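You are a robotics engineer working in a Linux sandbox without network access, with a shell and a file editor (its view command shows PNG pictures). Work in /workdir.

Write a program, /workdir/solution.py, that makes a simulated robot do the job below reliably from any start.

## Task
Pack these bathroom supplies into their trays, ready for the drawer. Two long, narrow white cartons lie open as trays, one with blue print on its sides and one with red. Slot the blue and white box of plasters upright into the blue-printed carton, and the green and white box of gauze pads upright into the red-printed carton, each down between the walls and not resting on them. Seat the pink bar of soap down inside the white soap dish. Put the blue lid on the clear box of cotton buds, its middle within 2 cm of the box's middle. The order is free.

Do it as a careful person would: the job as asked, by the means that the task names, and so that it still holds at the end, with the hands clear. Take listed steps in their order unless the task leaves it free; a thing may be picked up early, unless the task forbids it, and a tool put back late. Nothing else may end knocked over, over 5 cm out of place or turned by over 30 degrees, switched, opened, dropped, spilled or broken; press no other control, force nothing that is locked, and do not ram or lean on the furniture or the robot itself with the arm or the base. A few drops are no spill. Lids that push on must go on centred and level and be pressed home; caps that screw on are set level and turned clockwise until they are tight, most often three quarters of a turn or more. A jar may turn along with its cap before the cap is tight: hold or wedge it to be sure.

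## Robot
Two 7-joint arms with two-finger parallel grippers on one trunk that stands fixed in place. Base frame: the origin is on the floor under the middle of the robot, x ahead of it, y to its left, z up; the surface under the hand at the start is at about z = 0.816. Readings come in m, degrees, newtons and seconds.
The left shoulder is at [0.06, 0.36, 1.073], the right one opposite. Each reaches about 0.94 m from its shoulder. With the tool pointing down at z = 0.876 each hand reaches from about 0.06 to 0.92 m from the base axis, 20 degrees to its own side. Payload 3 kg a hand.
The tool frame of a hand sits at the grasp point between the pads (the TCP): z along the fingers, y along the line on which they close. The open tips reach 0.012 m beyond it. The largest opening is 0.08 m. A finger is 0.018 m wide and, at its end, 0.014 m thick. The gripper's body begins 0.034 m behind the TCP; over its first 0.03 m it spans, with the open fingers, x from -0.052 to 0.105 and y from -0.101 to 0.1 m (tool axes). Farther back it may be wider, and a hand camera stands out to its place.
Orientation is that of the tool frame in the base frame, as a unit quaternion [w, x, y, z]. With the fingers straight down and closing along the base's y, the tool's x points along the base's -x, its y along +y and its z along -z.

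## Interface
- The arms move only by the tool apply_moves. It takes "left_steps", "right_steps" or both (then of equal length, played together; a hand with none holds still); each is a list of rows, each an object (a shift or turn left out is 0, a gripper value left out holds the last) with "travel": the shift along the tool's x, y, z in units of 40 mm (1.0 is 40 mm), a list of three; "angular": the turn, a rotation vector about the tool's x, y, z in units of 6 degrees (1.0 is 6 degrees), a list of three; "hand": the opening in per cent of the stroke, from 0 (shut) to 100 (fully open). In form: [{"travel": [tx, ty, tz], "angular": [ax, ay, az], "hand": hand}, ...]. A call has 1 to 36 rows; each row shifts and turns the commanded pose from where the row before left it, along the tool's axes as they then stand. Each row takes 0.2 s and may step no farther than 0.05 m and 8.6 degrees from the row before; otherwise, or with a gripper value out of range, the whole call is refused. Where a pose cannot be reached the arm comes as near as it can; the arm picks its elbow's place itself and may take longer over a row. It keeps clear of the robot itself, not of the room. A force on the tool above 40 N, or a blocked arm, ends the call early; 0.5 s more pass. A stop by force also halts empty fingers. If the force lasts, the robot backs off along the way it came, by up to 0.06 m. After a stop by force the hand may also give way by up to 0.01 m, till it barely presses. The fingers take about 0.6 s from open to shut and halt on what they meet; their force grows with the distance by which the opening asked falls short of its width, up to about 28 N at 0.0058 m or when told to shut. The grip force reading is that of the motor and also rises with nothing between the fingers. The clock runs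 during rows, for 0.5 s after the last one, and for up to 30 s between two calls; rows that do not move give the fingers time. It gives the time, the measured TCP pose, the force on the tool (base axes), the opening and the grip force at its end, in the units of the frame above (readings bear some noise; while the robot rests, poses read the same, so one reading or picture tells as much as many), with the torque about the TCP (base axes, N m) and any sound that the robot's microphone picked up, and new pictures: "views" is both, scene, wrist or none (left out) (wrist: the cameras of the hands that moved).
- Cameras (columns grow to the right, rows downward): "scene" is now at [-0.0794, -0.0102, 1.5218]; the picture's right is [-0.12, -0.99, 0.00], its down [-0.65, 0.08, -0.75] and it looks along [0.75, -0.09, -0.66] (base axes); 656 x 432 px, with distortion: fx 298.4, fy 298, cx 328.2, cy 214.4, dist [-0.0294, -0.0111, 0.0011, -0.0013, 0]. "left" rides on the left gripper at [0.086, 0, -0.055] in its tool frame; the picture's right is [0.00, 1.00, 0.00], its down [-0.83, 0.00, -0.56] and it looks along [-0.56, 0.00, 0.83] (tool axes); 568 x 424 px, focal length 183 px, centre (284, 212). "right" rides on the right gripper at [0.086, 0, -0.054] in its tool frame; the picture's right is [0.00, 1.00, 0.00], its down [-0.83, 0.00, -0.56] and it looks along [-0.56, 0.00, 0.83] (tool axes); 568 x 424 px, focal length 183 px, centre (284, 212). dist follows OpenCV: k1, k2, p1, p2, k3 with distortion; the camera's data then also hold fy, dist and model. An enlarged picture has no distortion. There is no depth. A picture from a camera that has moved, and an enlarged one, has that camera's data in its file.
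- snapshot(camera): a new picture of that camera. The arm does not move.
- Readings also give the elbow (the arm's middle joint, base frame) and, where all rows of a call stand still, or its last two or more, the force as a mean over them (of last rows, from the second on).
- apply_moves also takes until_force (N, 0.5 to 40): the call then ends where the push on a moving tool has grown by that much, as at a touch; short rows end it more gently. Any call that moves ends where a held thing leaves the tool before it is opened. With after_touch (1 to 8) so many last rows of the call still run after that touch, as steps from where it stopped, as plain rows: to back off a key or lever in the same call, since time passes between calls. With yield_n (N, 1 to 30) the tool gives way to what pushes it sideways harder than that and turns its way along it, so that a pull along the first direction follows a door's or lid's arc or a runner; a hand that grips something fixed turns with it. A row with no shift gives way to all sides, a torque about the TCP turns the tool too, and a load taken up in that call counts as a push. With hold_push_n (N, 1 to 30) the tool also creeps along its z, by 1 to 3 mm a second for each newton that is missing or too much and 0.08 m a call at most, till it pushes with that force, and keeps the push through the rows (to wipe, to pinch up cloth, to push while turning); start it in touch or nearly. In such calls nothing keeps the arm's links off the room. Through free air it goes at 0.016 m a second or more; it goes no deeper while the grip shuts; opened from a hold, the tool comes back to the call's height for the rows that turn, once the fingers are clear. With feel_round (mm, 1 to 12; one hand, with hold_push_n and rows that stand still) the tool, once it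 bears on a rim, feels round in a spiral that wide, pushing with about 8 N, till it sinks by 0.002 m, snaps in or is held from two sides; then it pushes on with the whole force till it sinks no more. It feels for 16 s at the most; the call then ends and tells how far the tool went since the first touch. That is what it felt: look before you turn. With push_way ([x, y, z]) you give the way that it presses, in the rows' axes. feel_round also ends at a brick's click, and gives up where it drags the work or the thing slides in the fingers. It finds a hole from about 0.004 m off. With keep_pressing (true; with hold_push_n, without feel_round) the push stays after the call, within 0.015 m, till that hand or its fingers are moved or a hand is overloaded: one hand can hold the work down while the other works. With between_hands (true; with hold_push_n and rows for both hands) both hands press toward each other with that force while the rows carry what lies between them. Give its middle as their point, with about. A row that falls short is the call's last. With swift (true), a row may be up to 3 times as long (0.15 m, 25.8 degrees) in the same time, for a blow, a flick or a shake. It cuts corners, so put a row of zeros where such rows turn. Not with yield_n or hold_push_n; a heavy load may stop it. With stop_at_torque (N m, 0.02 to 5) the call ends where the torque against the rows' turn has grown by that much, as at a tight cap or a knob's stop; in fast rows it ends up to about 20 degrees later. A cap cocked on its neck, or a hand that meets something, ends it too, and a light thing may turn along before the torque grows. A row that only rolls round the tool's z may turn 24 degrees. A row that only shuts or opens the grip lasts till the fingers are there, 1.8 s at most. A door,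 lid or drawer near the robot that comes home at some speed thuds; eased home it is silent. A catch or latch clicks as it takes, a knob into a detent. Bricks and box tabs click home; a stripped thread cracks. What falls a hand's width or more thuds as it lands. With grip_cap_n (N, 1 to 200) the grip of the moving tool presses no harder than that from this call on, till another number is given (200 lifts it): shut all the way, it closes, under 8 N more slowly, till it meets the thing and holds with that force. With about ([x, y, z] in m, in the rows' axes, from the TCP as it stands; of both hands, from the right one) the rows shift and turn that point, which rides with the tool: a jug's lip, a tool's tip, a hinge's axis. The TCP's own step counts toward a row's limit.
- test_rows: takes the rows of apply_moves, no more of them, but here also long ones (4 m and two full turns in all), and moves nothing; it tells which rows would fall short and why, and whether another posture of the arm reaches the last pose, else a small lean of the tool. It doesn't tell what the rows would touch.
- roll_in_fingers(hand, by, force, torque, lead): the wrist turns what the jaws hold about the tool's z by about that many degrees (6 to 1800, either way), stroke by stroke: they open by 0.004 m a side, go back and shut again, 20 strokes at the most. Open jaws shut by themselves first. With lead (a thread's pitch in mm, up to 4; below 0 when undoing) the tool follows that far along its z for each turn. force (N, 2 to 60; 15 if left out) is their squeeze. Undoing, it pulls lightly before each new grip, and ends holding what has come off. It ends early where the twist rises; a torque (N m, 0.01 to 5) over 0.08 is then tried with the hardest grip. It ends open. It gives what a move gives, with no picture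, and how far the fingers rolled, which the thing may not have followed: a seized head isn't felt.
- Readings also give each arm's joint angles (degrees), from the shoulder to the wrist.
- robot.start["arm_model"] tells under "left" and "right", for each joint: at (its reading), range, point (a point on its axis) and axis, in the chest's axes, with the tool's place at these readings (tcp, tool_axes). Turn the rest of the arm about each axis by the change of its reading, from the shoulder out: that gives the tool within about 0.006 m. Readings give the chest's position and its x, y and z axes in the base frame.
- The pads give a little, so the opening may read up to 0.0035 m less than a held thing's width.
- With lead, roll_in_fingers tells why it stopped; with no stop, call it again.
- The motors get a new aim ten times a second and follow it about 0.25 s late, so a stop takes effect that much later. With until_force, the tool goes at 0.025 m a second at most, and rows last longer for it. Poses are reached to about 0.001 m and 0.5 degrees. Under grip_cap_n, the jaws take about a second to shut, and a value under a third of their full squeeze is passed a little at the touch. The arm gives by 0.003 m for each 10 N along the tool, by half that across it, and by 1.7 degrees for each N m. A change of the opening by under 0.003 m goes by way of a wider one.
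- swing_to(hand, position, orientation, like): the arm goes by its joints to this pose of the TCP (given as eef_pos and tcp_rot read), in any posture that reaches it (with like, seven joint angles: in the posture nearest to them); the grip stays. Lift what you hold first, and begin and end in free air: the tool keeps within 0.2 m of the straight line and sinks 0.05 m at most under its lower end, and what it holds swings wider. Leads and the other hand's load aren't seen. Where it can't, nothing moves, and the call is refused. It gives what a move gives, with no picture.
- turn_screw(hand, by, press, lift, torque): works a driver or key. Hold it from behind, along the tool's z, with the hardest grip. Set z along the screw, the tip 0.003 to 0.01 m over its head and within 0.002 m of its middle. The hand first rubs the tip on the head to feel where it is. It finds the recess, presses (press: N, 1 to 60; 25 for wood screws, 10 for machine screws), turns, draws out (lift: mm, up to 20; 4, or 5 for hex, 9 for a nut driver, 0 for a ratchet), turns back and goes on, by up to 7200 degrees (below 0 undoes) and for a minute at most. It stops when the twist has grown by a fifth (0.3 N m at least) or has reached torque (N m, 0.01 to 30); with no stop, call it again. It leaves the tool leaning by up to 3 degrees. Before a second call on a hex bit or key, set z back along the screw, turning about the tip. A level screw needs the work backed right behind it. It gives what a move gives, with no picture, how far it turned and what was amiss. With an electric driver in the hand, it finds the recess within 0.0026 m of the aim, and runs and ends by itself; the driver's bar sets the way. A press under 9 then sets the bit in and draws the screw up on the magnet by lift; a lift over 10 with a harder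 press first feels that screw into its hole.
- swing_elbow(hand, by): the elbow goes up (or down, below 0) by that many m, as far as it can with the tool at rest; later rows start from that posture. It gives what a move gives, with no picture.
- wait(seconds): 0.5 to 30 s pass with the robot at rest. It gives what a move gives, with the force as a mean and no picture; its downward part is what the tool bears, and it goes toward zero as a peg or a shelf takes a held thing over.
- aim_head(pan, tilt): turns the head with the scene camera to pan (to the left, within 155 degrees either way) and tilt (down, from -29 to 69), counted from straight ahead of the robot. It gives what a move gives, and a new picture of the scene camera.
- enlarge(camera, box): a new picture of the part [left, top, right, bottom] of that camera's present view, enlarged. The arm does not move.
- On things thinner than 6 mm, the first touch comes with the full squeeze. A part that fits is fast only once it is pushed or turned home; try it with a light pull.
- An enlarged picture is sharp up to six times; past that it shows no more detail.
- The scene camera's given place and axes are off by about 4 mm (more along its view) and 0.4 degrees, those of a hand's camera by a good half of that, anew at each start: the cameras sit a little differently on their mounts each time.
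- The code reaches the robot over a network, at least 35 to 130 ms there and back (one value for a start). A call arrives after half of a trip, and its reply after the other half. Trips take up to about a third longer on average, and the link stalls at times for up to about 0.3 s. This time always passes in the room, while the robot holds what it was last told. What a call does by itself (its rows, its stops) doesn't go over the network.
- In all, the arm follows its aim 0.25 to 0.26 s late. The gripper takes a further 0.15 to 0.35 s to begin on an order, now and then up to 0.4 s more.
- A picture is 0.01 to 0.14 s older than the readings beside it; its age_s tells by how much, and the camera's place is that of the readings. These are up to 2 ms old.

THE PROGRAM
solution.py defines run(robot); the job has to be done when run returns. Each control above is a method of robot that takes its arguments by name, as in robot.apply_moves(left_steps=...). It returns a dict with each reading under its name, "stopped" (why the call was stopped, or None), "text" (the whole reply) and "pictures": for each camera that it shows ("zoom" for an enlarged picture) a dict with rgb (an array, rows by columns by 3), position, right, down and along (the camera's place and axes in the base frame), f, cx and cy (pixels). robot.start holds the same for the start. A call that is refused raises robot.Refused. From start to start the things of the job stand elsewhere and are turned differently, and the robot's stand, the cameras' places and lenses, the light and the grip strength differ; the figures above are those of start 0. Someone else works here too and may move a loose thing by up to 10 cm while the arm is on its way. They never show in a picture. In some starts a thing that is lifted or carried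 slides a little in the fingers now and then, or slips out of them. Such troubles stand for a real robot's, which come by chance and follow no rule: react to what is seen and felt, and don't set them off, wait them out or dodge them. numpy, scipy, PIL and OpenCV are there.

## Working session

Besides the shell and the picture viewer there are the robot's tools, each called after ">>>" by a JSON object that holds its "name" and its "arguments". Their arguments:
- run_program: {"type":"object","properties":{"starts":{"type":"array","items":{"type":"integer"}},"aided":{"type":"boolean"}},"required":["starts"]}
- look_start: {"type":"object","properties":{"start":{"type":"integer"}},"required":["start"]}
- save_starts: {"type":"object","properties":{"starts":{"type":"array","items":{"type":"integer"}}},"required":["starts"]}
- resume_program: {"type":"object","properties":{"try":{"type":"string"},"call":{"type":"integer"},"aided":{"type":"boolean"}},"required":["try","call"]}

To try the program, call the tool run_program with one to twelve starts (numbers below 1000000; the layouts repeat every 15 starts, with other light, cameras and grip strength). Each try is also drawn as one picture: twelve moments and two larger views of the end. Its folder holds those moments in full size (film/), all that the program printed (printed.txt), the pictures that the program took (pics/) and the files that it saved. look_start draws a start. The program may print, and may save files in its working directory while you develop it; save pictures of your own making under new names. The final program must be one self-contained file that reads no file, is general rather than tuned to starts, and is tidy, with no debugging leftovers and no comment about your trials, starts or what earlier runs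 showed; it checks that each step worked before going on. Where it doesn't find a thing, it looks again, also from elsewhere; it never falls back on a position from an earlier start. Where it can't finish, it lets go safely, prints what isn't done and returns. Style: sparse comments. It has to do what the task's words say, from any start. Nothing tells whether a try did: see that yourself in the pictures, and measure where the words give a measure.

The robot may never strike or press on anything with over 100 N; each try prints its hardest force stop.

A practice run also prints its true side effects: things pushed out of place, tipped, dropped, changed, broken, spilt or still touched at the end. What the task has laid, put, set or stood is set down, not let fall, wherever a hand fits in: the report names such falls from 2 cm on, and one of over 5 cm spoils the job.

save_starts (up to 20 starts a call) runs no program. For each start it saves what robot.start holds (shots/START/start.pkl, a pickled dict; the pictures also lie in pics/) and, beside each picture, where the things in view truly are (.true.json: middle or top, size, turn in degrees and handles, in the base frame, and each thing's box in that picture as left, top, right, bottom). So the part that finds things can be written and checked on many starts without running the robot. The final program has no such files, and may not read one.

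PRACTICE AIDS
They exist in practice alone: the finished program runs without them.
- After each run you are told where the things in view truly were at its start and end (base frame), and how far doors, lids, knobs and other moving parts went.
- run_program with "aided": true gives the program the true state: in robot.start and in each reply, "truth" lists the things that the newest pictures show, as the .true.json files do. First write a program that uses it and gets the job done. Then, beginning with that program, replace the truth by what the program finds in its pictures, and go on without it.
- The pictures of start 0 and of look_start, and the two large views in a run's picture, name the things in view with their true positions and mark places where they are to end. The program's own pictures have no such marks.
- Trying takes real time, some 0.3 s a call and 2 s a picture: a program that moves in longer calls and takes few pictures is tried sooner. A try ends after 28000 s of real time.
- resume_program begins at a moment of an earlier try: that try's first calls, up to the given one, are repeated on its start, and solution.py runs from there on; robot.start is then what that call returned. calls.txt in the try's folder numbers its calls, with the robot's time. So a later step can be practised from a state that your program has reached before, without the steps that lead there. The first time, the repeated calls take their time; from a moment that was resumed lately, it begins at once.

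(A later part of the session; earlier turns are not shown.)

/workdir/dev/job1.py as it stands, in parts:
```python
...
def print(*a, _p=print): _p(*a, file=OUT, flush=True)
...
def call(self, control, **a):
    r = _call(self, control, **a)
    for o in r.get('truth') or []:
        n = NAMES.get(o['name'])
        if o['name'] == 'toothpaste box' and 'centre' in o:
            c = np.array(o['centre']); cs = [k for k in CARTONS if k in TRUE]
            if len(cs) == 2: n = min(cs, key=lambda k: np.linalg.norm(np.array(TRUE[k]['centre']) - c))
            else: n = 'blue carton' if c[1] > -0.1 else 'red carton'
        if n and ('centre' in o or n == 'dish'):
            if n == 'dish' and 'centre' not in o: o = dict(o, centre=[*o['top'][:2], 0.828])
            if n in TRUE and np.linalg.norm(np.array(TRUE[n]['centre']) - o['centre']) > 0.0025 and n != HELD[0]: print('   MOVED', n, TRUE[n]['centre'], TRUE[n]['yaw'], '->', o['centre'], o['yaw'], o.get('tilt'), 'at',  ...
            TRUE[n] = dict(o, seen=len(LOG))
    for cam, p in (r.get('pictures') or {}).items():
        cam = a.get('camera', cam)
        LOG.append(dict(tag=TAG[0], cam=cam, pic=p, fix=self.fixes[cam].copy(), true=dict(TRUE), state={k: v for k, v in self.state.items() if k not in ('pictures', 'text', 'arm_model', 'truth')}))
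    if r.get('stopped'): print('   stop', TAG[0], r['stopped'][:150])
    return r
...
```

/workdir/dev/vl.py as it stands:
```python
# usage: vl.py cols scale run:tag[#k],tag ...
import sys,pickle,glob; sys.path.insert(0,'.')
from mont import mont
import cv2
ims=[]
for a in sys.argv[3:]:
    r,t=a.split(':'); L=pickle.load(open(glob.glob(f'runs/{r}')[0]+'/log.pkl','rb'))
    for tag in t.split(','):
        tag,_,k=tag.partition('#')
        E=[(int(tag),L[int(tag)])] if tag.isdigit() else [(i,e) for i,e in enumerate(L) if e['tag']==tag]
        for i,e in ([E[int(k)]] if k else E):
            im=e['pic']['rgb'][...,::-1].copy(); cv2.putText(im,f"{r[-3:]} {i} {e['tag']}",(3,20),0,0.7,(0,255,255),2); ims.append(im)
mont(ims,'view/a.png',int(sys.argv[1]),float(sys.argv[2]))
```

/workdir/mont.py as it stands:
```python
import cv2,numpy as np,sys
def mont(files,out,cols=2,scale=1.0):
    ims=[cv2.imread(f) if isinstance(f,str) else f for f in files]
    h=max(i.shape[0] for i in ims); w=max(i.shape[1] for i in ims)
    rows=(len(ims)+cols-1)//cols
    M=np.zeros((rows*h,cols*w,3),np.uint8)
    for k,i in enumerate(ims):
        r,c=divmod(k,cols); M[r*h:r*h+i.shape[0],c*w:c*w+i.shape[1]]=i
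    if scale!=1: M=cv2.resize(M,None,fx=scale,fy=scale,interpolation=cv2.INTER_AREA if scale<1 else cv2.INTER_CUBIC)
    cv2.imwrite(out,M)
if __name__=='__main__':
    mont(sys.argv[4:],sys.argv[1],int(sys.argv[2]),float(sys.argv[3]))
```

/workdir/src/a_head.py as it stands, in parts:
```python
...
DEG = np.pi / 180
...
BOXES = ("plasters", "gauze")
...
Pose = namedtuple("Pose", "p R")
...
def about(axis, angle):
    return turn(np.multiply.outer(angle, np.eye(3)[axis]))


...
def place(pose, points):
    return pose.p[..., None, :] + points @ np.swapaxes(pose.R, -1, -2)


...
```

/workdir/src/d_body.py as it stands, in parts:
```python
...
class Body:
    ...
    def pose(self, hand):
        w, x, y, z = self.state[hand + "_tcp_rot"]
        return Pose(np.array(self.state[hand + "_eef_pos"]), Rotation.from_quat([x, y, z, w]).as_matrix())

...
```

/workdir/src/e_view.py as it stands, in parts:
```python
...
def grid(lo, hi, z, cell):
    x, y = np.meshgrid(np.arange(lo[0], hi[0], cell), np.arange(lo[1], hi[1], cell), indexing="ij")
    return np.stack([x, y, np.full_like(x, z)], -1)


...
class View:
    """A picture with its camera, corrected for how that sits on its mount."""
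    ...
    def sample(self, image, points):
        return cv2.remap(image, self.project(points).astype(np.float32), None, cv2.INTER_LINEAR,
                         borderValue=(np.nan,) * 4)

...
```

>>> {"name": "run_program", "arguments": {"starts": [7,8,9,10,11,12,13,14], "aided": true}}

```text
start 7: the program ran to its end; ended at 296 s after 187 calls; force stops 0; side effects: none; picture: runs/014_start7/film.png
truly, at the start (base frame, m): box of plasters middle [0.434, 0.234, 0.868], turned 137.0 degrees; toothpaste box top [0.516, 0.091, 0.819], turned -56.0 degrees; box of gauze pads middle [0.389, 0.083, 0.868], turned 9.0 degrees; toothpaste box top [0.52, -0.2, 0.819], turned -90.0 degrees; bar of soap middle [0.725, -0.159, 0.831], turned -77.0 degrees; soap dish top [0.892, -0.126, 0.826], turned 66.0 degrees; cotton bud box lid middle [0.499, -0.397, 0.822], turned -90.0 degrees; cotton bud box middle [0.41, -0.08, 0.829], turned -90.0 degrees; toothpaste box middle [0.516, 0.091, 0.835], turned -56.0 degrees; toothpaste box middle [0.52, -0.2, 0.835], turned -90.0 degrees; toothbrush middle [0.63, 0.15, 0.824], turned -95.0 degrees; hairbrush middle [0.646, -0.36, 0.836], turned -96.0 degrees; toothbrush middle [0.7, 0.16, 0.824], turned -86.0 degrees; electric toothbrush middle [0.8, -0.23, 0.923], turned -90.0 degrees; cotton bud middle [0.433, -0.08, 0.822], turned -90.0 degrees; comb middle [0.64, -0.1, 0.818], turned -83.0 degrees
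truly, at the end (base frame, m): box of plasters middle [0.51, 0.102, 0.871], turned 124.0 degrees; toothpaste box top [0.516, 0.091, 0.819], turned -56.0 degrees; box of gauze pads middle [0.521, -0.2, 0.871], turned -90.0 degrees; toothpaste box top [0.52, -0.2, 0.819], turned -90.0 degrees; bar of soap middle [0.898, -0.129, 0.84], turned 67.0 degrees; soap dish top [0.892, -0.126, 0.826], turned 66.0 degrees; cotton bud box lid middle [0.408, -0.082, 0.84], turned -90.0 degrees; cotton bud box middle [0.409, -0.082, 0.829], turned -90.0 degrees
truly, parts that move: toothbrush button slides from 0 (shut) to 2 (open) mm: -0 at the start, -0 to -0 on the way, -0 at the end; hair dryer switch slides from 0 (shut) to 16 (open) mm: 0 at the start, 0 to 0 on the way, 0 at the end; top supply drawer slides from 0 (shut) to 400 (open) mm: 0 at the start, 0 to 0 on the way, 0 at the end

start 8: the program ran to its end; ended at 260 s after 167 calls; force stops 0; side effects: none; picture: runs/014_start8/film.png
truly, at the start (base frame, m): box of plasters middle [0.407, 0.23, 0.868], turned -79.0 degrees; toothpaste box top [0.475, 0.087, 0.819], turned 95.0 degrees; box of gauze pads middle [0.373, 0.109, 0.868], turned -44.0 degrees; toothpaste box top [0.455, -0.211, 0.819], turned -75.0 degrees; bar of soap middle [0.714, -0.139, 0.831], turned -25.0 degrees; soap dish top [0.844, -0.018, 0.826], turned -84.0 degrees; cotton bud box lid middle [0.398, -0.42, 0.822], turned -90.0 degrees; cotton bud box middle [0.36, -0.08, 0.829], turned -90.0 degrees; toothbrush middle [0.58, 0.15, 0.824], turned -95.0 degrees; toothbrush middle [0.65, 0.16, 0.824], turned -86.0 degrees; toothbrush button middle [0.735, -0.23, 0.906], slid to -0.0 (shut 0.0, open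 0.002); electric toothbrush middle [0.75, -0.23, 0.923], turned -90.0 degrees; tumbler middle [0.78, 0.23, 0.862], turned -90.0 degrees; toothpaste box middle [0.475, 0.087, 0.835], turned 95.0 degrees; hairbrush middle [0.596, -0.36, 0.836], turned -96.0 degrees; toothpaste box middle [0.455, -0.211, 0.835], turned -75.0 degrees
truly, at the end (base frame, m): box of plasters middle [0.474, 0.086, 0.871], turned -85.0 degrees; toothpaste box top [0.475, 0.087, 0.819], turned 95.0 degrees; box of gauze pads middle [0.453, -0.211, 0.871], turned -75.0 degrees; toothpaste box top [0.455, -0.211, 0.819], turned -75.0 degrees; bar of soap middle [0.852, -0.02, 0.84], turned 99.0 degrees; soap dish top [0.844, -0.018, 0.826], turned -84.0 degrees; cotton bud box lid middle [0.357, -0.082, 0.84], turned -90.0 degrees; cotton bud box middle [0.358, -0.083, 0.829], turned -90.0 degrees
truly, parts that move: toothbrush button slides from 0 (shut) to 2 (open) mm: -0 at the start, -0 to -0 on the way, -0 at the end; hair dryer switch slides from 0 (shut) to 16 (open) mm: 0 at the start, 0 to 0 on the way, 0 at the end; top supply drawer slides from 0 (shut) to 400 (open) mm: 0 at the start, 0 to 0 on the way, 0 at the end

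start 9: the program ran to its end; ended at 261 s after 167 calls; force stops 0; side effects: none; picture: runs/014_start9/film.png
truly, at the start (base frame, m): box of plasters middle [0.391, 0.255, 0.868], turned 157.0 degrees; toothpaste box top [0.47, 0.13, 0.819], turned -90.0 degrees; box of gauze pads middle [0.372, 0.157, 0.868], turned -113.0 degrees; toothpaste box top [0.47, -0.15, 0.819], turned -90.0 degrees; bar of soap middle [0.702, 0.022, 0.831], turned -171.0 degrees; soap dish top [0.86, -0.099, 0.826], turned 0.0 degrees; cotton bud box lid middle [0.316, -0.232, 0.822], turned -90.0 degrees; cotton bud box middle [0.351, -0.04, 0.829], turned -88.0 degrees; toothbrush button middle [0.735, -0.18, 0.906], slid to -0.0 (shut 0.0, open 0.002); electric toothbrush middle [0.75, -0.18, 0.923], turned -90.0 degrees; comb middle [0.59, -0.05, 0.818], turned -83.0 degrees; toothpaste box middle [0.47, -0.15, 0.835], turned -90.0 degrees; toothbrush middle [0.58, 0.2, 0.824], turned -95.0 degrees; hairbrush middle [0.596, -0.31, 0.836], turned -96.0 degrees; toothbrush middle [0.65, 0.21, 0.824], turned -86.0 degrees; cotton bud middle [0.374, -0.039, 0.822], turned -88.0 degrees
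truly, at the end (base frame, m): box of plasters middle [0.47, 0.13, 0.871], turned 90.0 degrees; toothpaste box top [0.47, 0.13, 0.819], turned -90.0 degrees; box of gauze pads middle [0.469, -0.149, 0.871], turned -90.0 degrees; toothpaste box top [0.47, -0.15, 0.819], turned -90.0 degrees; bar of soap middle [0.861, -0.098, 0.84], turned 178.0 degrees; soap dish top [0.86, -0.092, 0.826], turned -2.0 degrees; cotton bud box lid middle [0.353, -0.038, 0.84], turned -88.0 degrees; cotton bud box middle [0.352, -0.038, 0.829], turned -88.0 degrees; small plastic bowl middle [0.625, -0.665, 0.852], turned -90.0 degrees
truly, parts that move: toothbrush button slides from 0 (shut) to 2 (open) mm: -0 at the start, -0 to -0 on the way, -0 at the end; hair dryer switch slides from 0 (shut) to 16 (open) mm: 0 at the start, 0 to 0 on the way, 0 at the end; top supply drawer slides from 0 (shut) to 400 (open) mm: 0 at the start, 0 to 0 on the way, 0 at the end

start 10: the program crashed; ended at 29 s after 27 calls; force stops 0; side effects: none; picture: runs/014_start10/film.png
truly, at the start (base frame, m): box of plasters middle [0.324, 0.204, 0.868], turned 94.0 degrees; toothpaste box top [0.42, 0.03, 0.819], turned -90.0 degrees; box of gauze pads middle [0.309, 0.064, 0.868], turned 119.0 degrees; toothpaste box top [0.42, -0.25, 0.819], turned -90.0 degrees; bar of soap middle [0.646, -0.146, 0.831], turned -7.0 degrees; soap dish top [0.775, -0.265, 0.826], turned 87.0 degrees; cotton bud box lid middle [0.318, -0.535, 0.822], turned -90.0 degrees; cotton bud box middle [0.31, -0.13, 0.829], turned -90.0 degrees; lid middle [0.92, 0.12, 1.017], turned -100.0 degrees; tumbler middle [0.73, 0.18, 0.862], turned -90.0 degrees; toothbrush button middle [0.685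, -0.28, 0.906], slid to -0.0 (shut 0.0, open 0.002); toothbrush pot middle [0.77, 0.05, 0.866], turned -90.0 degrees; toothbrush middle [0.6, 0.11, 0.824], turned -86.0 degrees; hairbrush middle [0.546, -0.41, 0.836], turned -96.0 degrees; electric toothbrush middle [0.7, -0.28, 0.923], turned -90.0 degrees; toothbrush middle [0.53, 0.1, 0.824], turned -95.0 degrees
truly, at the end (base frame, m): box of plasters middle [0.324, 0.204, 0.868], turned 94.0 degrees; toothpaste box top [0.42, 0.03, 0.819], turned -90.0 degrees; box of gauze pads middle [0.309, 0.064, 0.868], turned 119.0 degrees; toothpaste box top [0.42, -0.25, 0.819], turned -90.0 degrees; bar of soap middle [0.646, -0.146, 0.831], turned -7.0 degrees; soap dish top [0.775, -0.265, 0.826], turned 87.0 degrees; cotton bud box lid middle [0.318, -0.535, 0.822], turned -90.0 degrees; cotton bud box middle [0.31, -0.13, 0.829], turned -90.0 degrees; hairbrush middle [0.546, -0.41, 0.836], turned -96.0 degrees; small plastic bowl middle [0.575, -0.765, 0.852], turned -90.0 degrees
truly, parts that move: toothbrush button slides from 0 (shut) to 2 (open) mm: -0 at the start, -0 to -0 on the way, -0 at the end; hair dryer switch slides from 0 (shut) to 16 (open) mm: 0 at the start, 0 to 0 on the way, 0 at the end; top supply drawer slides from 0 (shut) to 400 (open) mm: 0 at the start, 0 to 0 on the way, 0 at the end
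Traceback (most recent call last):
  File "solution.py", line 864, in run
    for n in sorted(SIZE, key=lambda n: (true(n).p[0] > 0.6, -true(n).p[1])): k.above(n)
             ~~~~~~^^^^^^^^^^^^^^^^^^^^^^^^^^^^^^^^^^^^^^^^^^^^^^^^^^^^^^^^^
  File "solution.py", line 864, in <lambda>
    for n in sorted(SIZE, key=lambda n: (true(n).p[0] > 0.6, -true(n).p[1])): k.above(n)
                                         ~~~~^^^
  File "solution.py", line 721, in true
    o = TRUE[n]; return Pose(np.array(o['centre'], float), about(2, o['yaw'] * DEG))
        ~~~~^^^
KeyError: 'blue carton'

start 11: the program ran to its end; ended at 256 s after 166 calls; force stops 0; side effects: none; picture: runs/014_start11/film.png
truly, at the start (base frame, m): box of plasters middle [0.398, 0.185, 0.868], turned -130.0 degrees; toothpaste box top [0.47, 0.03, 0.819], turned -90.0 degrees; box of gauze pads middle [0.374, 0.064, 0.868], turned 151.0 degrees; toothpaste box top [0.47, -0.25, 0.819], turned -90.0 degrees; bar of soap middle [0.689, -0.179, 0.831], turned -64.0 degrees; soap dish top [0.851, -0.144, 0.826], turned 69.0 degrees; cotton bud box lid middle [0.326, -0.347, 0.822], turned -90.0 degrees; cotton bud box middle [0.38, -0.116, 0.829], turned -126.0 degrees; toothbrush button middle [0.735, -0.28, 0.906], slid to -0.0 (shut 0.0, open 0.002); toothpaste box middle [0.47, -0.25, 0.835], turned -90.0 degrees; electric toothbrush middle [0.75, -0.28, 0.923], turned -90.0 degrees; hairbrush middle [0.596, -0.41, 0.836], turned -96.0 degrees; comb middle [0.59, -0.15, 0.818], turned -83.0 degrees; toothbrush middle [0.65, 0.11, 0.824], turned -86.0 degrees; toothbrush middle [0.58, 0.1, 0.824], turned -95.0 degrees; cotton bud middle [0.399, -0.13, 0.822], turned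 -126.0 degrees
truly, at the end (base frame, m): box of plasters middle [0.47, 0.031, 0.871], turned -90.0 degrees; toothpaste box top [0.47, 0.03, 0.819], turned -90.0 degrees; box of gauze pads middle [0.469, -0.251, 0.871], turned 90.0 degrees; toothpaste box top [0.47, -0.25, 0.819], turned -90.0 degrees; bar of soap middle [0.85, -0.146, 0.84], turned 69.0 degrees; soap dish top [0.846, -0.142, 0.826], turned 69.0 degrees; cotton bud box lid middle [0.381, -0.115, 0.84], turned -126.0 degrees; cotton bud box middle [0.381, -0.116, 0.829], turned -126.0 degrees
truly, parts that move: toothbrush button slides from 0 (shut) to 2 (open) mm: -0 at the start, -0 to -0 on the way, -0 at the end; hair dryer switch slides from 0 (shut) to 16 (open) mm: 0 at the start, 0 to 0 on the way, 0 at the end; top supply drawer slides from 0 (shut) to 400 (open) mm: 0 at the start, 0 to 0 on the way, 0 at the end

start 12: the program ran to its end; ended at 324 s after 203 calls; force stops 0; side effects: none; picture: runs/014_start12/film.png
truly, at the start (base frame, m): box of plasters middle [0.328, 0.178, 0.868], turned -176.0 degrees; toothpaste box top [0.42, -0.02, 0.819], turned -90.0 degrees; box of gauze pads middle [0.307, -0.013, 0.868], turned -60.0 degrees; toothpaste box top [0.422, -0.284, 0.819], turned -97.0 degrees; bar of soap middle [0.833, -0.114, 0.831], turned 75.0 degrees; soap dish top [0.821, -0.281, 0.826], turned 160.0 degrees; cotton bud box lid middle [0.343, -0.486, 0.822], turned -90.0 degrees; cotton bud box middle [0.321, -0.161, 0.829], turned -168.0 degrees; tumbler middle [0.73, 0.13, 0.862], turned -90.0 degrees; toothbrush button middle [0.685, -0.33, 0.906], slid to -0.0 (shut 0.0, open 0.002); hairbrush middle [0.546, -0.46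, 0.836], turned -96.0 degrees; toothbrush middle [0.6, 0.06, 0.824], turned -86.0 degrees; electric toothbrush middle [0.7, -0.33, 0.923], turned -90.0 degrees; toothbrush pot middle [0.77, 0.0, 0.866], turned -90.0 degrees; toothbrush middle [0.53, 0.05, 0.824], turned -95.0 degrees; toothpaste box middle [0.422, -0.284, 0.835], turned -97.0 degrees
truly, at the end (base frame, m): box of plasters middle [0.419, -0.02, 0.871], turned -90.0 degrees; toothpaste box top [0.42, -0.02, 0.819], turned -90.0 degrees; box of gauze pads middle [0.421, -0.282, 0.871], turned -97.0 degrees; toothpaste box top [0.422, -0.284, 0.819], turned -97.0 degrees; bar of soap middle [0.824, -0.279, 0.84], turned -19.0 degrees; soap dish top [0.821, -0.281, 0.826], turned 160.0 degrees; cotton bud box lid middle [0.318, -0.159, 0.84], turned -169.0 degrees; cotton bud box middle [0.318, -0.16, 0.829], turned -168.0 degrees; hairbrush middle [0.546, -0.46, 0.836], turned -96.0 degrees
truly, parts that move: toothbrush button slides from 0 (shut) to 2 (open) mm: -0 at the start, -0 to -0 on the way, -0 at the end; hair dryer switch slides from 0 (shut) to 16 (open) mm: 0 at the start, 0 to 0 on the way, 0 at the end; top supply drawer slides from 0 (shut) to 400 (open) mm: 0 at the start, 0 to 0 on the way, 0 at the end

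start 13: the program ran to its end; ended at 252 s after 166 calls; force stops 0; side effects: none; picture: runs/014_start13/film.png
truly, at the start (base frame, m): box of plasters middle [0.392, 0.146, 0.868], turned 100.0 degrees; toothpaste box top [0.467, -0.038, 0.819], turned 50.0 degrees; box of gauze pads middle [0.35, 0.0, 0.868], turned -90.0 degrees; toothpaste box top [0.456, -0.284, 0.819], turned 107.0 degrees; bar of soap middle [0.672, -0.279, 0.831], turned -78.0 degrees; soap dish top [0.842, -0.195, 0.826], turned -37.0 degrees; cotton bud box lid middle [0.36, -0.568, 0.822], turned -90.0 degrees; cotton bud box middle [0.36, -0.18, 0.829], turned -90.0 degrees; toothpaste box middle [0.456, -0.284, 0.835], turned 107.0 degrees; toothbrush middle [0.58, 0.05, 0.824], turned -95.0 degrees; toothbrush middle [0.65, 0.06, 0.824], turned -86.0 degrees; cotton bud middle [0.383, -0.18, 0.822], turned -90.0 degrees; cotton bud middle [0.377, -0.179, 0.822], turned -90.0 degrees; cotton bud middle [0.371, -0.182, 0.822], turned -90.0 degrees; comb middle [0.59, -0.2, 0.818], turned -83.0 degrees; cotton bud middle [0.364, -0.18, 0.822], turned -90.0 degrees
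truly, at the end (base frame, m): box of plasters middle [0.455, -0.051, 0.871], turned 50.0 degrees; toothpaste box top [0.467, -0.038, 0.819], turned 50.0 degrees; box of gauze pads middle [0.456, -0.283, 0.871], turned -73.0 degrees; toothpaste box top [0.456, -0.284, 0.819], turned 107.0 degrees; bar of soap middle [0.846, -0.188, 0.84], turned -35.0 degrees; soap dish top [0.842, -0.195, 0.826], turned -37.0 degrees; cotton bud box lid middle [0.358, -0.179, 0.84], turned 90.0 degrees; cotton bud box middle [0.359, -0.179, 0.829], turned -90.0 degrees; hairbrush middle [0.596, -0.46, 0.836], turned -96.0 degrees
truly, parts that move: toothbrush button slides from 0 (shut) to 2 (open) mm: -0 at the start, -0 to -0 on the way, -0 at the end; hair dryer switch slides from 0 (shut) to 16 (open) mm: 0 at the start, 0 to 0 on the way, 0 at the end; top supply drawer slides from 0 (shut) to 400 (open) mm: 0 at the start, 0 to 0 on the way, 0 at the end

start 14: the program ran to its end; ended at 250 s after 166 calls; force stops 0; side effects: none; picture: runs/014_start14/film.png
truly, at the start (base frame, m): box of plasters middle [0.455, 0.115, 0.868], turned -68.0 degrees; toothpaste box top [0.52, -0.02, 0.819], turned -90.0 degrees; box of gauze pads middle [0.431, -0.014, 0.868], turned 28.0 degrees; toothpaste box top [0.52, -0.3, 0.819], turned -90.0 degrees; bar of soap middle [0.728, -0.229, 0.831], turned 122.0 degrees; soap dish top [0.89, -0.142, 0.826], turned -148.0 degrees; cotton bud box lid middle [0.444, -0.548, 0.822], turned -90.0 degrees; cotton bud box middle [0.425, -0.172, 0.829], turned 64.0 degrees; toothpaste box middle [0.52, -0.3, 0.835], turned -90.0 degrees; toothbrush button middle [0.785, -0.33, 0.906], slid to -0.0 (shut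 0.0, open 0.002); hairbrush middle [0.646, -0.46, 0.836], turned -96.0 degrees; electric toothbrush middle [0.8, -0.33, 0.923], turned -90.0 degrees; comb middle [0.64, -0.2, 0.818], turned -83.0 degrees; cotton bud middle [0.444, -0.183, 0.822], turned 64.0 degrees; cotton bud middle [0.438, -0.179, 0.822], turned 64.0 degrees; cotton bud middle [0.433, -0.174, 0.822], turned 64.0 degrees
truly, at the end (base frame, m): box of plasters middle [0.521, -0.019, 0.871], turned -90.0 degrees; toothpaste box top [0.52, -0.02, 0.819], turned -90.0 degrees; box of gauze pads middle [0.52, -0.299, 0.871], turned 90.0 degrees; toothpaste box top [0.52, -0.3, 0.819], turned -90.0 degrees; bar of soap middle [0.893, -0.142, 0.84], turned -147.0 degrees; soap dish top [0.893, -0.147, 0.826], turned -148.0 degrees; cotton bud box lid middle [0.426, -0.175, 0.84], turned -116.0 degrees; cotton bud box middle [0.425, -0.175, 0.829], turned 64.0 degrees
truly, parts that move: toothbrush button slides from 0 (shut) to 2 (open) mm: -0 at the start, -0 to -0 on the way, -0 at the end; top supply drawer slides from 0 (shut) to 400 (open) mm: 0 at the start, 0 to 0 on the way, 0 at the end
```

```bash
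cd /workdir; for d in runs/014_*; do echo "== $d"; grep -E "^plan (soap|lid)|MOVED|SETB|LOST|unsound|END|touched" $d/out.txt | cut -c1-170; done; grep -h "^cal" runs/014_*/out.txt | awk '{printf "%s ", $NF}'
```

```text
== runs/014_start10
== runs/014_start11
plan soap right cost 5.0 gap 29 grip -5 strain 0.00 [-6. -1.  0.] [-10.  -2.]
   MOVED dish [0.851, -0.144, 0.828] 69.0 -> [0.846, -0.142, 0.828] 69.0 None at touch soap 105.6
plan lid left cost 0.9 gap 26 grip 23 strain 0.00 [0. 0. 0.] [0. 0.]
END [('lid', [-1.0, -1.0, 11.0], 0), ('plasters', [-1.0, 0.0, 36.0], 0), ('gauze', [1.0, -1.0, 36.0], 0), ('soap', [-2.0, -5.0, 12.0], 0)]
== runs/014_start12
plan soap right cost 6.8 gap 19 grip 12 strain 0.00 [-11.  10.  -0.] [-0. -3.]
plan lid right cost 6.7 gap 20 grip 27 strain 0.89 [-12.   0.   0.] [0. 0.]
   MOVED lid [0.343, -0.486, 0.822] -90.0 -> [0.292, -0.526, 0.822] -89.0 0 at hover lid 127.6
   touched t 129.9 err [-1.2  0.9 10.9] F [-0.1, -0.4, -0.2] w 0.0797
SETBACK touched
plan lid right cost 6.7 gap 20 grip 17 strain 0.91 [-13.   0.   0.] [0. 0.]
   touched t 146.5 err [ 2.1 -0.2 -0.9] F [-0.5, 0.2, 0.3] w 0.0797
SETBACK touched
plan lid right cost 6.9 gap 20 grip 27 strain 0.90 [-12.   0.   0.] [0. 0.]
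   LOST? the right hand did not arrive (stopped in row 11 (right hand): the held thing left the tool; the commanded pose is now the measured one) 0.0404
SETBACK the right hand did not arrive (stopped in row 11 (right hand): the held thing left the tool; the commanded pose is now the measured one)
plan lid right cost 6.5 gap 20 grip 27 strain 0.89 [-12.   0.   0.] [0. 0.]
   MOVED bud box [0.321, -0.161, 0.829] -168.0 -> [0.318, -0.16, 0.829] -168.0 0 at seat lid 211.8
END [('lid', [-0.0, -1.0, 11.0], 0), ('plasters', [-0.0, -1.0, 36.0], 0), ('gauze', [-2.0, -1.0, 36.0], 0), ('soap', [-2.0, -3.0, 12.0], 0)]
== runs/014_start13
plan soap right cost 4.8 gap 26 grip -5 strain 0.00 [-10.  -2.  -4.] [4. 0.]
plan lid right cost 1.2 gap 28 grip 12 strain 0.13 [-2.  0.  0.] [0. 0.]
END [('lid', [-0.0, -1.0, 11.0], 0), ('plasters', [-18.0, 1.0, 36.0], 0), ('gauze', [1.0, -0.0, 36.0], 0), ('soap', [-1.0, 8.0, 12.0], 0)]
== runs/014_start14
plan soap right cost 4.9 gap 26 grip -3 strain 0.00 [23.  0. -8.] [-2.  2.]
   MOVED dish [0.89, -0.142, 0.828] -148.0 -> [0.893, -0.147, 0.828] -148.0 None at touch soap 105.6
plan lid right cost 1.0 gap 26 grip 22 strain 0.00 [1. 0. 0.] [0. 0.]
   MOVED bud box [0.425, -0.172, 0.829] 64.0 -> [0.425, -0.175, 0.829] 64.0 0 at seat lid 143.6
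END [('lid', [0.0, -1.0, 11.0], 0), ('plasters', [-1.0, 1.0, 36.0], 0), ('gauze', [-1.0, 0.0, 36.0], 0), ('soap', [-3.0, -4.0, 12.0], 0)]
== runs/014_start7
plan soap right cost 8.1 gap 27 grip -5 strain 0.25 [17.  0. -2.] [-19.   2.]
plan lid right cost 0.9 gap 26 grip 17 strain 0.00 [1. 0. 0.] [0. 0.]
   LOST? the right hand did not arrive (stopped in row 8 (right hand): the held thing left the tool; the commanded pose is now the measured one) 0.0
SETBACK the right hand did not arrive (stopped in row 8 (right hand): the held thing left the tool; the commanded pose is now the measured one)
END [('lid', [-0.0, -1.0, 11.0], 0), ('plasters', [-12.0, 1.0, 36.0], 0), ('gauze', [0.0, 1.0, 36.0], 0), ('soap', [-0.0, -7.0, 12.0], 0)]
== runs/014_start8
plan soap right cost 9.3 gap 22 grip -5 strain 0.51 [-15.  -2.  14.] [-12.  -2.]
plan lid right cost 1.6 gap 39 grip 16 strain 0.66 [-2.  0.  0.] [0. 0.]
   MOVED bud box [0.36, -0.08, 0.829] -90.0 -> [0.358, -0.083, 0.829] -90.0 0 at seat lid 148.8
END [('lid', [-1.0, -1.0, 11.0], 0), ('plasters', [-1.0, 1.0, 36.0], 0), ('gauze', [-1.0, -2.0, 36.0], 0), ('soap', [3.0, 8.0, 12.0], 0)]
== runs/014_start9
plan soap right cost 5.0 gap 26 grip -3 strain 0.00 [25.  1.  1.] [ 8. -0.]
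   MOVED dish [0.86, -0.099, 0.828] 0.0 -> [0.86, -0.092, 0.828] -2.0 None at touch soap 105.6
plan lid left cost 0.6 gap 32 grip 27 strain 0.00 [-0.  0.  0.] [0. 0.]
END [('lid', [0.0, 1.0, 11.0], 0), ('plasters', [0.0, 0.0, 36.0], 0), ('gauze', [-1.0, -1.0, 36.0], 0), ('soap', [1.0, -6.0, 12.0], 0)]
553 517 509 529 483 481 456 568 484 481 385 531 243 539 527 507 
```

```bash
cd /workdir; sed -n '/plan lid/,/RESULT lid/p' runs/014_start12/out.txt | cut -c1-190; echo; grep -n -B8 -A8 "LOST" runs/014_start7/out.txt | cut -c1-200; grep "in hand" runs/014_*/out.txt | python3 -c "
import sys,re
for l in sys.stdin:
    v=[float(x) for x in re.findall(r'-?\d+\.\d*|-?\d+',l.split('in hand')[1])]
    if max(map(abs,v[:3]))>2 or abs(v[3])>2.5 : print(l.strip())"
```

```text
plan lid right cost 6.7 gap 20 grip 27 strain 0.89 [-12.   0.   0.] [0. 0.]
   like [ 4.  1. -3.  0. -2. -1.  2.]
   MOVED lid [0.343, -0.486, 0.822] -90.0 -> [0.292, -0.526, 0.822] -89.0 0 at hover lid 127.6
   stop descend lid stopped in row 9 (right hand): the force on the tool changed by as much as was asked; the commanded pose now lies on the row's line, as far along as t
   touched t 129.9 err [-1.2  0.9 10.9] F [-0.1, -0.4, -0.2] w 0.0797
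SETBACK touched
plan lid right cost 6.7 gap 20 grip 17 strain 0.91 [-13.   0.   0.] [0. 0.]
   like [ 6.  3. -5.  0. -3. -1.  2.]
   stop descend lid stopped in row 11 (right hand): the force on the tool changed by as much as was asked; the commanded pose now lies on the row's line, as far along as 
   touched t 146.5 err [ 2.1 -0.2 -0.9] F [-0.5, 0.2, 0.3] w 0.0797
SETBACK touched
plan lid right cost 6.9 gap 20 grip 27 strain 0.90 [-12.   0.   0.] [0. 0.]
   like [ 7.  3. -5.  0. -3. -2.  3.]
   down t 162.5 err [ 0.8  0.7 -0.3] F [-1.0, -0.7, -0.2] w 0.0797
   gripped t 164.7 err [ 0.8  0.8 -0.3] F [-0.4, -0.5, -1.2] w 0.0704
   in hand gripped [ 0.8 -0.2 -0.5] yaw 0.2 tilt 0
   in hand lifted [ 0.3 -0.1 -0.3] yaw 0.6 tilt 0
   stop carry lid stopped in row 11 (right hand): the held thing left the tool; the commanded pose is now the measured one
   LOST? the right hand did not arrive (stopped in row 11 (right hand): the held thing left the tool; the commanded pose is now the measured one) 0.0404
   {'name': 'cotton bud box lid', 'centre': [0.336, -0.471, 0.822], 'size': [0.097, 0.071, 0.012], 'yaw': -97.0, 'tilt': 0, 'foot_top_z': [0.816, 0.828], 'seen': 50}
SETBACK the right hand did not arrive (stopped in row 11 (right hand): the held thing left the tool; the commanded pose is now the measured one)
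plan lid right cost 6.5 gap 20 grip 27 strain 0.89 [-12.   0.   0.] [0. 0.]
   like [ 5.  3. -3.  0. -3. -3.  3.]
   down t 196.3 err [-0.6 -0.8 -0.2] F [-0.6, 0.0, -0.6] w 0.0801
   gripped t 198.6 err [-0.2 -0.8 -0.3] F [0.1, 0.7, -0.8] w 0.0708
   in hand gripped [-0.8 -0.1 -0.1] yaw -0.3 tilt 0
   in hand lifted [-0.6  0.4 -0.7] yaw -0.8 tilt 0
   in hand carried [-0.3 -0.8  0.7] yaw -0.0 tilt 0
   MOVED bud box [0.321, -0.161, 0.829] -168.0 -> [0.318, -0.16, 0.829] -168.0 0 at seat lid 211.8
   stop seat lid stopped in row 5 (right hand): the force on the tool changed by as much as was asked; the commanded pose now lies on the row's line, as far along as t
   touch t 213.7 err [-2.9  1.3 -0. ] F [-0.8, 0.8, 0.8] w 0.0708
   in hand touch [-0.1  0.7  0. ] yaw -1.0 tilt 0
   opened t 215.5 err [-2.9  1.4 -0. ] F [-0.2, 0.2, 0.5] w 0.0801
   RESULT lid [-0.2 -1.  11. ] -1 tilt 0 z 0.84

27-   RESULT lid [-0. -1. 11.] 0 tilt 0 z 0.84
28-plan gauze right cost 0.6 gap 50 grip 15 strain 0.00 [0. 0. 0.] [0. 0.]
29-   like [-4.  0.  4. -0.  0.  0. -0.]
30-   down t 176.3 err [ 0.   1.1 -0.1] F [0.5, 0.5, 0.5] w 0.0559
31-   gripped t 178.8 err [0.1 1.1 0.1] F [1.1, -0.3, -0.3] w 0.0252
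32-   in hand gripped [-0.1 -0.  -0.9] yaw 0.1 tilt 1
33-   in hand lifted [-0.2  0.4 -0.1] yaw 0.1 tilt 1
34-   stop carry gauze stopped in row 8 (right hand): the held thing left the tool; the commanded pose is now the measured one
35:   LOST? the right hand did not arrive (stopped in row 8 (right hand): the held thing left the tool; the commanded pose is now the measured one) 0.0
36-   {'name': 'box of gauze pads', 'centre': [0.399, 0.063, 0.868], 'size': [0.072, 0.026, 0.105], 'yaw': 18.0, 'tilt': 0, 'foot_top_z': [0.816, 0.921], 'seen': 53}
37-SETBACK the right hand did not arrive (stopped in row 8 (right hand): the held thing left the tool; the commanded pose is now the measured one)
38-plan gauze left cost 0.6 gap 50 grip 15 strain 0.00 [0. 0. 0.] [0. 0.]
39-   like [-0.  0.  0. -0.  0.  0.  0.]
40-   down t 212.1 err [ 0.   0.2 -0.1] F [-0.2, -0.6, 0.0] w 0.056
41-   gripped t 214.7 err [0.  0.2 0. ] F [-0.7, 0.2, 0.2] w 0.0254
42-   in hand gripped [-0.1 -0.3 -1. ] yaw -0.1 tilt 0
43-   in hand lifted [ 0.5 -0.3 -0.3] yaw -0.1 tilt 0
runs/014_start13/out.txt:   in hand carried [1.8 0.2 8.2] yaw 0.3 tilt 14
runs/014_start7/out.txt:   in hand touch [-0.3  0.3  2.3] yaw 0.3 tilt 14
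runs/014_start8/out.txt:   in hand gripped [-2.2 -0.4  1.5] yaw -2.1 tilt 3
runs/014_start8/out.txt:   in hand lifted [-2.5 -0.4  1.5] yaw -2.6 tilt 2
runs/014_start8/out.txt:   in hand carried [0.4 0.2 0.2] yaw -2.6 tilt 13
```

```bash
cd /workdir; cat > dev/data.py <<'E'
import sys,pickle,glob,time,os
sys.path.insert(0,'/workdir'); sys.path.insert(0,'/workdir/dev')
from mont import mont
def parts(*names): return ''.join(open(f'/workdir/src/{n}.py').read() for n in names)
exec(parts('a_head','b_arm','c_plan','e_view'))
np.set_printoptions(precision=2,suppress=True,linewidth=200)
RUNS=['008_start0']+[f'013_start{i}' for i in range(1,7)]+[f'014_start{i}' for i in (7,8,9,11,12,13,14)]
def load(r): return pickle.load(open(f'/workdir/runs/{r}/log.pkl','rb'))
def tpose(e,n):
    o=e['true'][n]; return Pose(np.array(o['centre'],float),about(2,o['yaw']*DEG))
def tool(e):
    w,x,y,z=e['state'][e['cam']+'_tcp_rot']; return Pose(np.array(e['state'][e['cam']+'_eef_pos']),Rotation.from_quat([x,y,z,w]).as_matrix())
def put(im,t):
    im=np.ascontiguousarray(im); cv2.putText(im,t,(3,14),0,0.5,(0,255,255),1); return im
E
cat > /tmp/m.py <<'E'
exec(open('/workdir/dev/data.py').read())
H={'plasters':.0525,'gauze':.0525,'blue carton':.019,'red carton':.019,'bud box':.013,'dish':.012,'lid':.006,'soap':0.003}
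acc={n:[] for n in H}
for r in RUNS:
    for e in load(r):
        for n in H:
            if e['tag']=='above '+n and len(acc[n])<=RUNS.index(r):
                v=View(e['pic'],e['fix']); h=np.array([.1,.035]) if 'carton' in n else np.array([.05,.03]) if n in BOXES else np.array([.075,.055])
                G=grid(-h,h,H[n],h[0]/320).transpose(1,0,2)[::-1]; im=v.sample(v.rgb.astype('f4'),place(tpose(e,n),G))
                im=np.nan_to_num(im,nan=100); im=im/np.median(im.reshape(-1,3)[:3000],0)*140; acc[n].append(im)
ims=[]
for n in H:
    m=np.clip(np.median(acc[n],0),0,255).astype('u1')[...,::-1].copy(); h=.1 if 'carton' in n else .05 if n in BOXES else .075; s=320/h
    for x in np.arange(-.1,.101,.01):
        for y in np.arange(-.06,.061,.01): cv2.circle(m,(int(round(320+x*s)),int(round(m.shape[0]/2-y*s))),1,(0,0,255) if abs(x*y)<1e-9 else (0,200,255),-1)
    ims.append(put(m,n))
cv2.imwrite('/workdir/view/a.png',np.concatenate([np.concatenate(ims[i:i+2],1) for i in (0,2,4,6)]))
E
python3 /tmp/m.py
```

```text
(no output)
```

View /workdir/view/a.png

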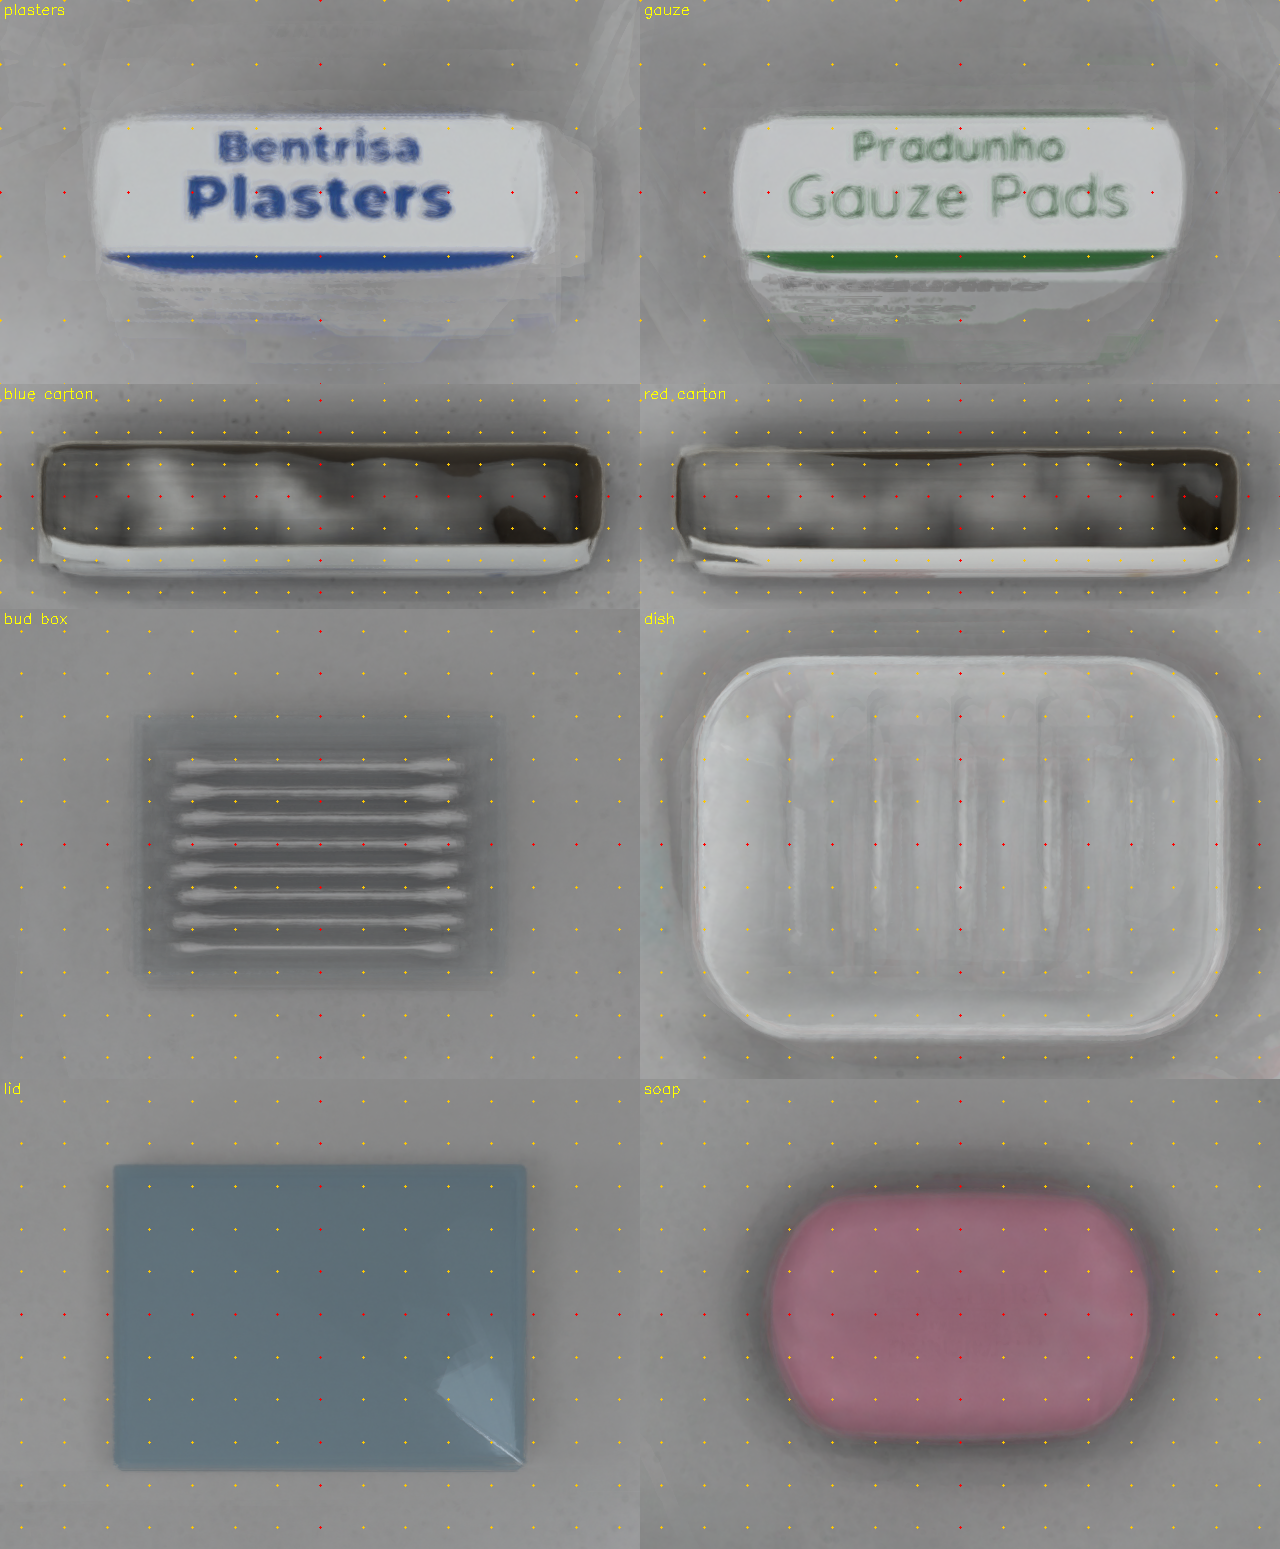

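```bash
cd /workdir; grep -n -B6 "8.2\]" runs/014_start13/out.txt | head -3; python3 dev/vl.py 5 0.55 "014_start13:hover plasters,lifted plasters,carried plasters,drop blue carton,after plasters" "013_start3:hover gauze,carried gauze,drop red carton,after gauze,final gauze" "013_start1:above bud box,drop bud box" "013_start2:above bud box,drop bud box"  "013_start4:above bud box" "013_start5:above bud box,drop bud box" "014_start8:above bud box,drop bud box" "014_start12:above bud box"
```

```text
4-plan soap right cost 4.8 gap 26 grip -5 strain 0.00 [-10.  -2.  -4.] [4. 0.]
5-   like [-0.  0.  0.  0. -0. -0. -0.]
6-   down t 87.2 err [-0.4 -0.3  0.2] F [0.4, -0.3, -0.2] w 0.0802
```

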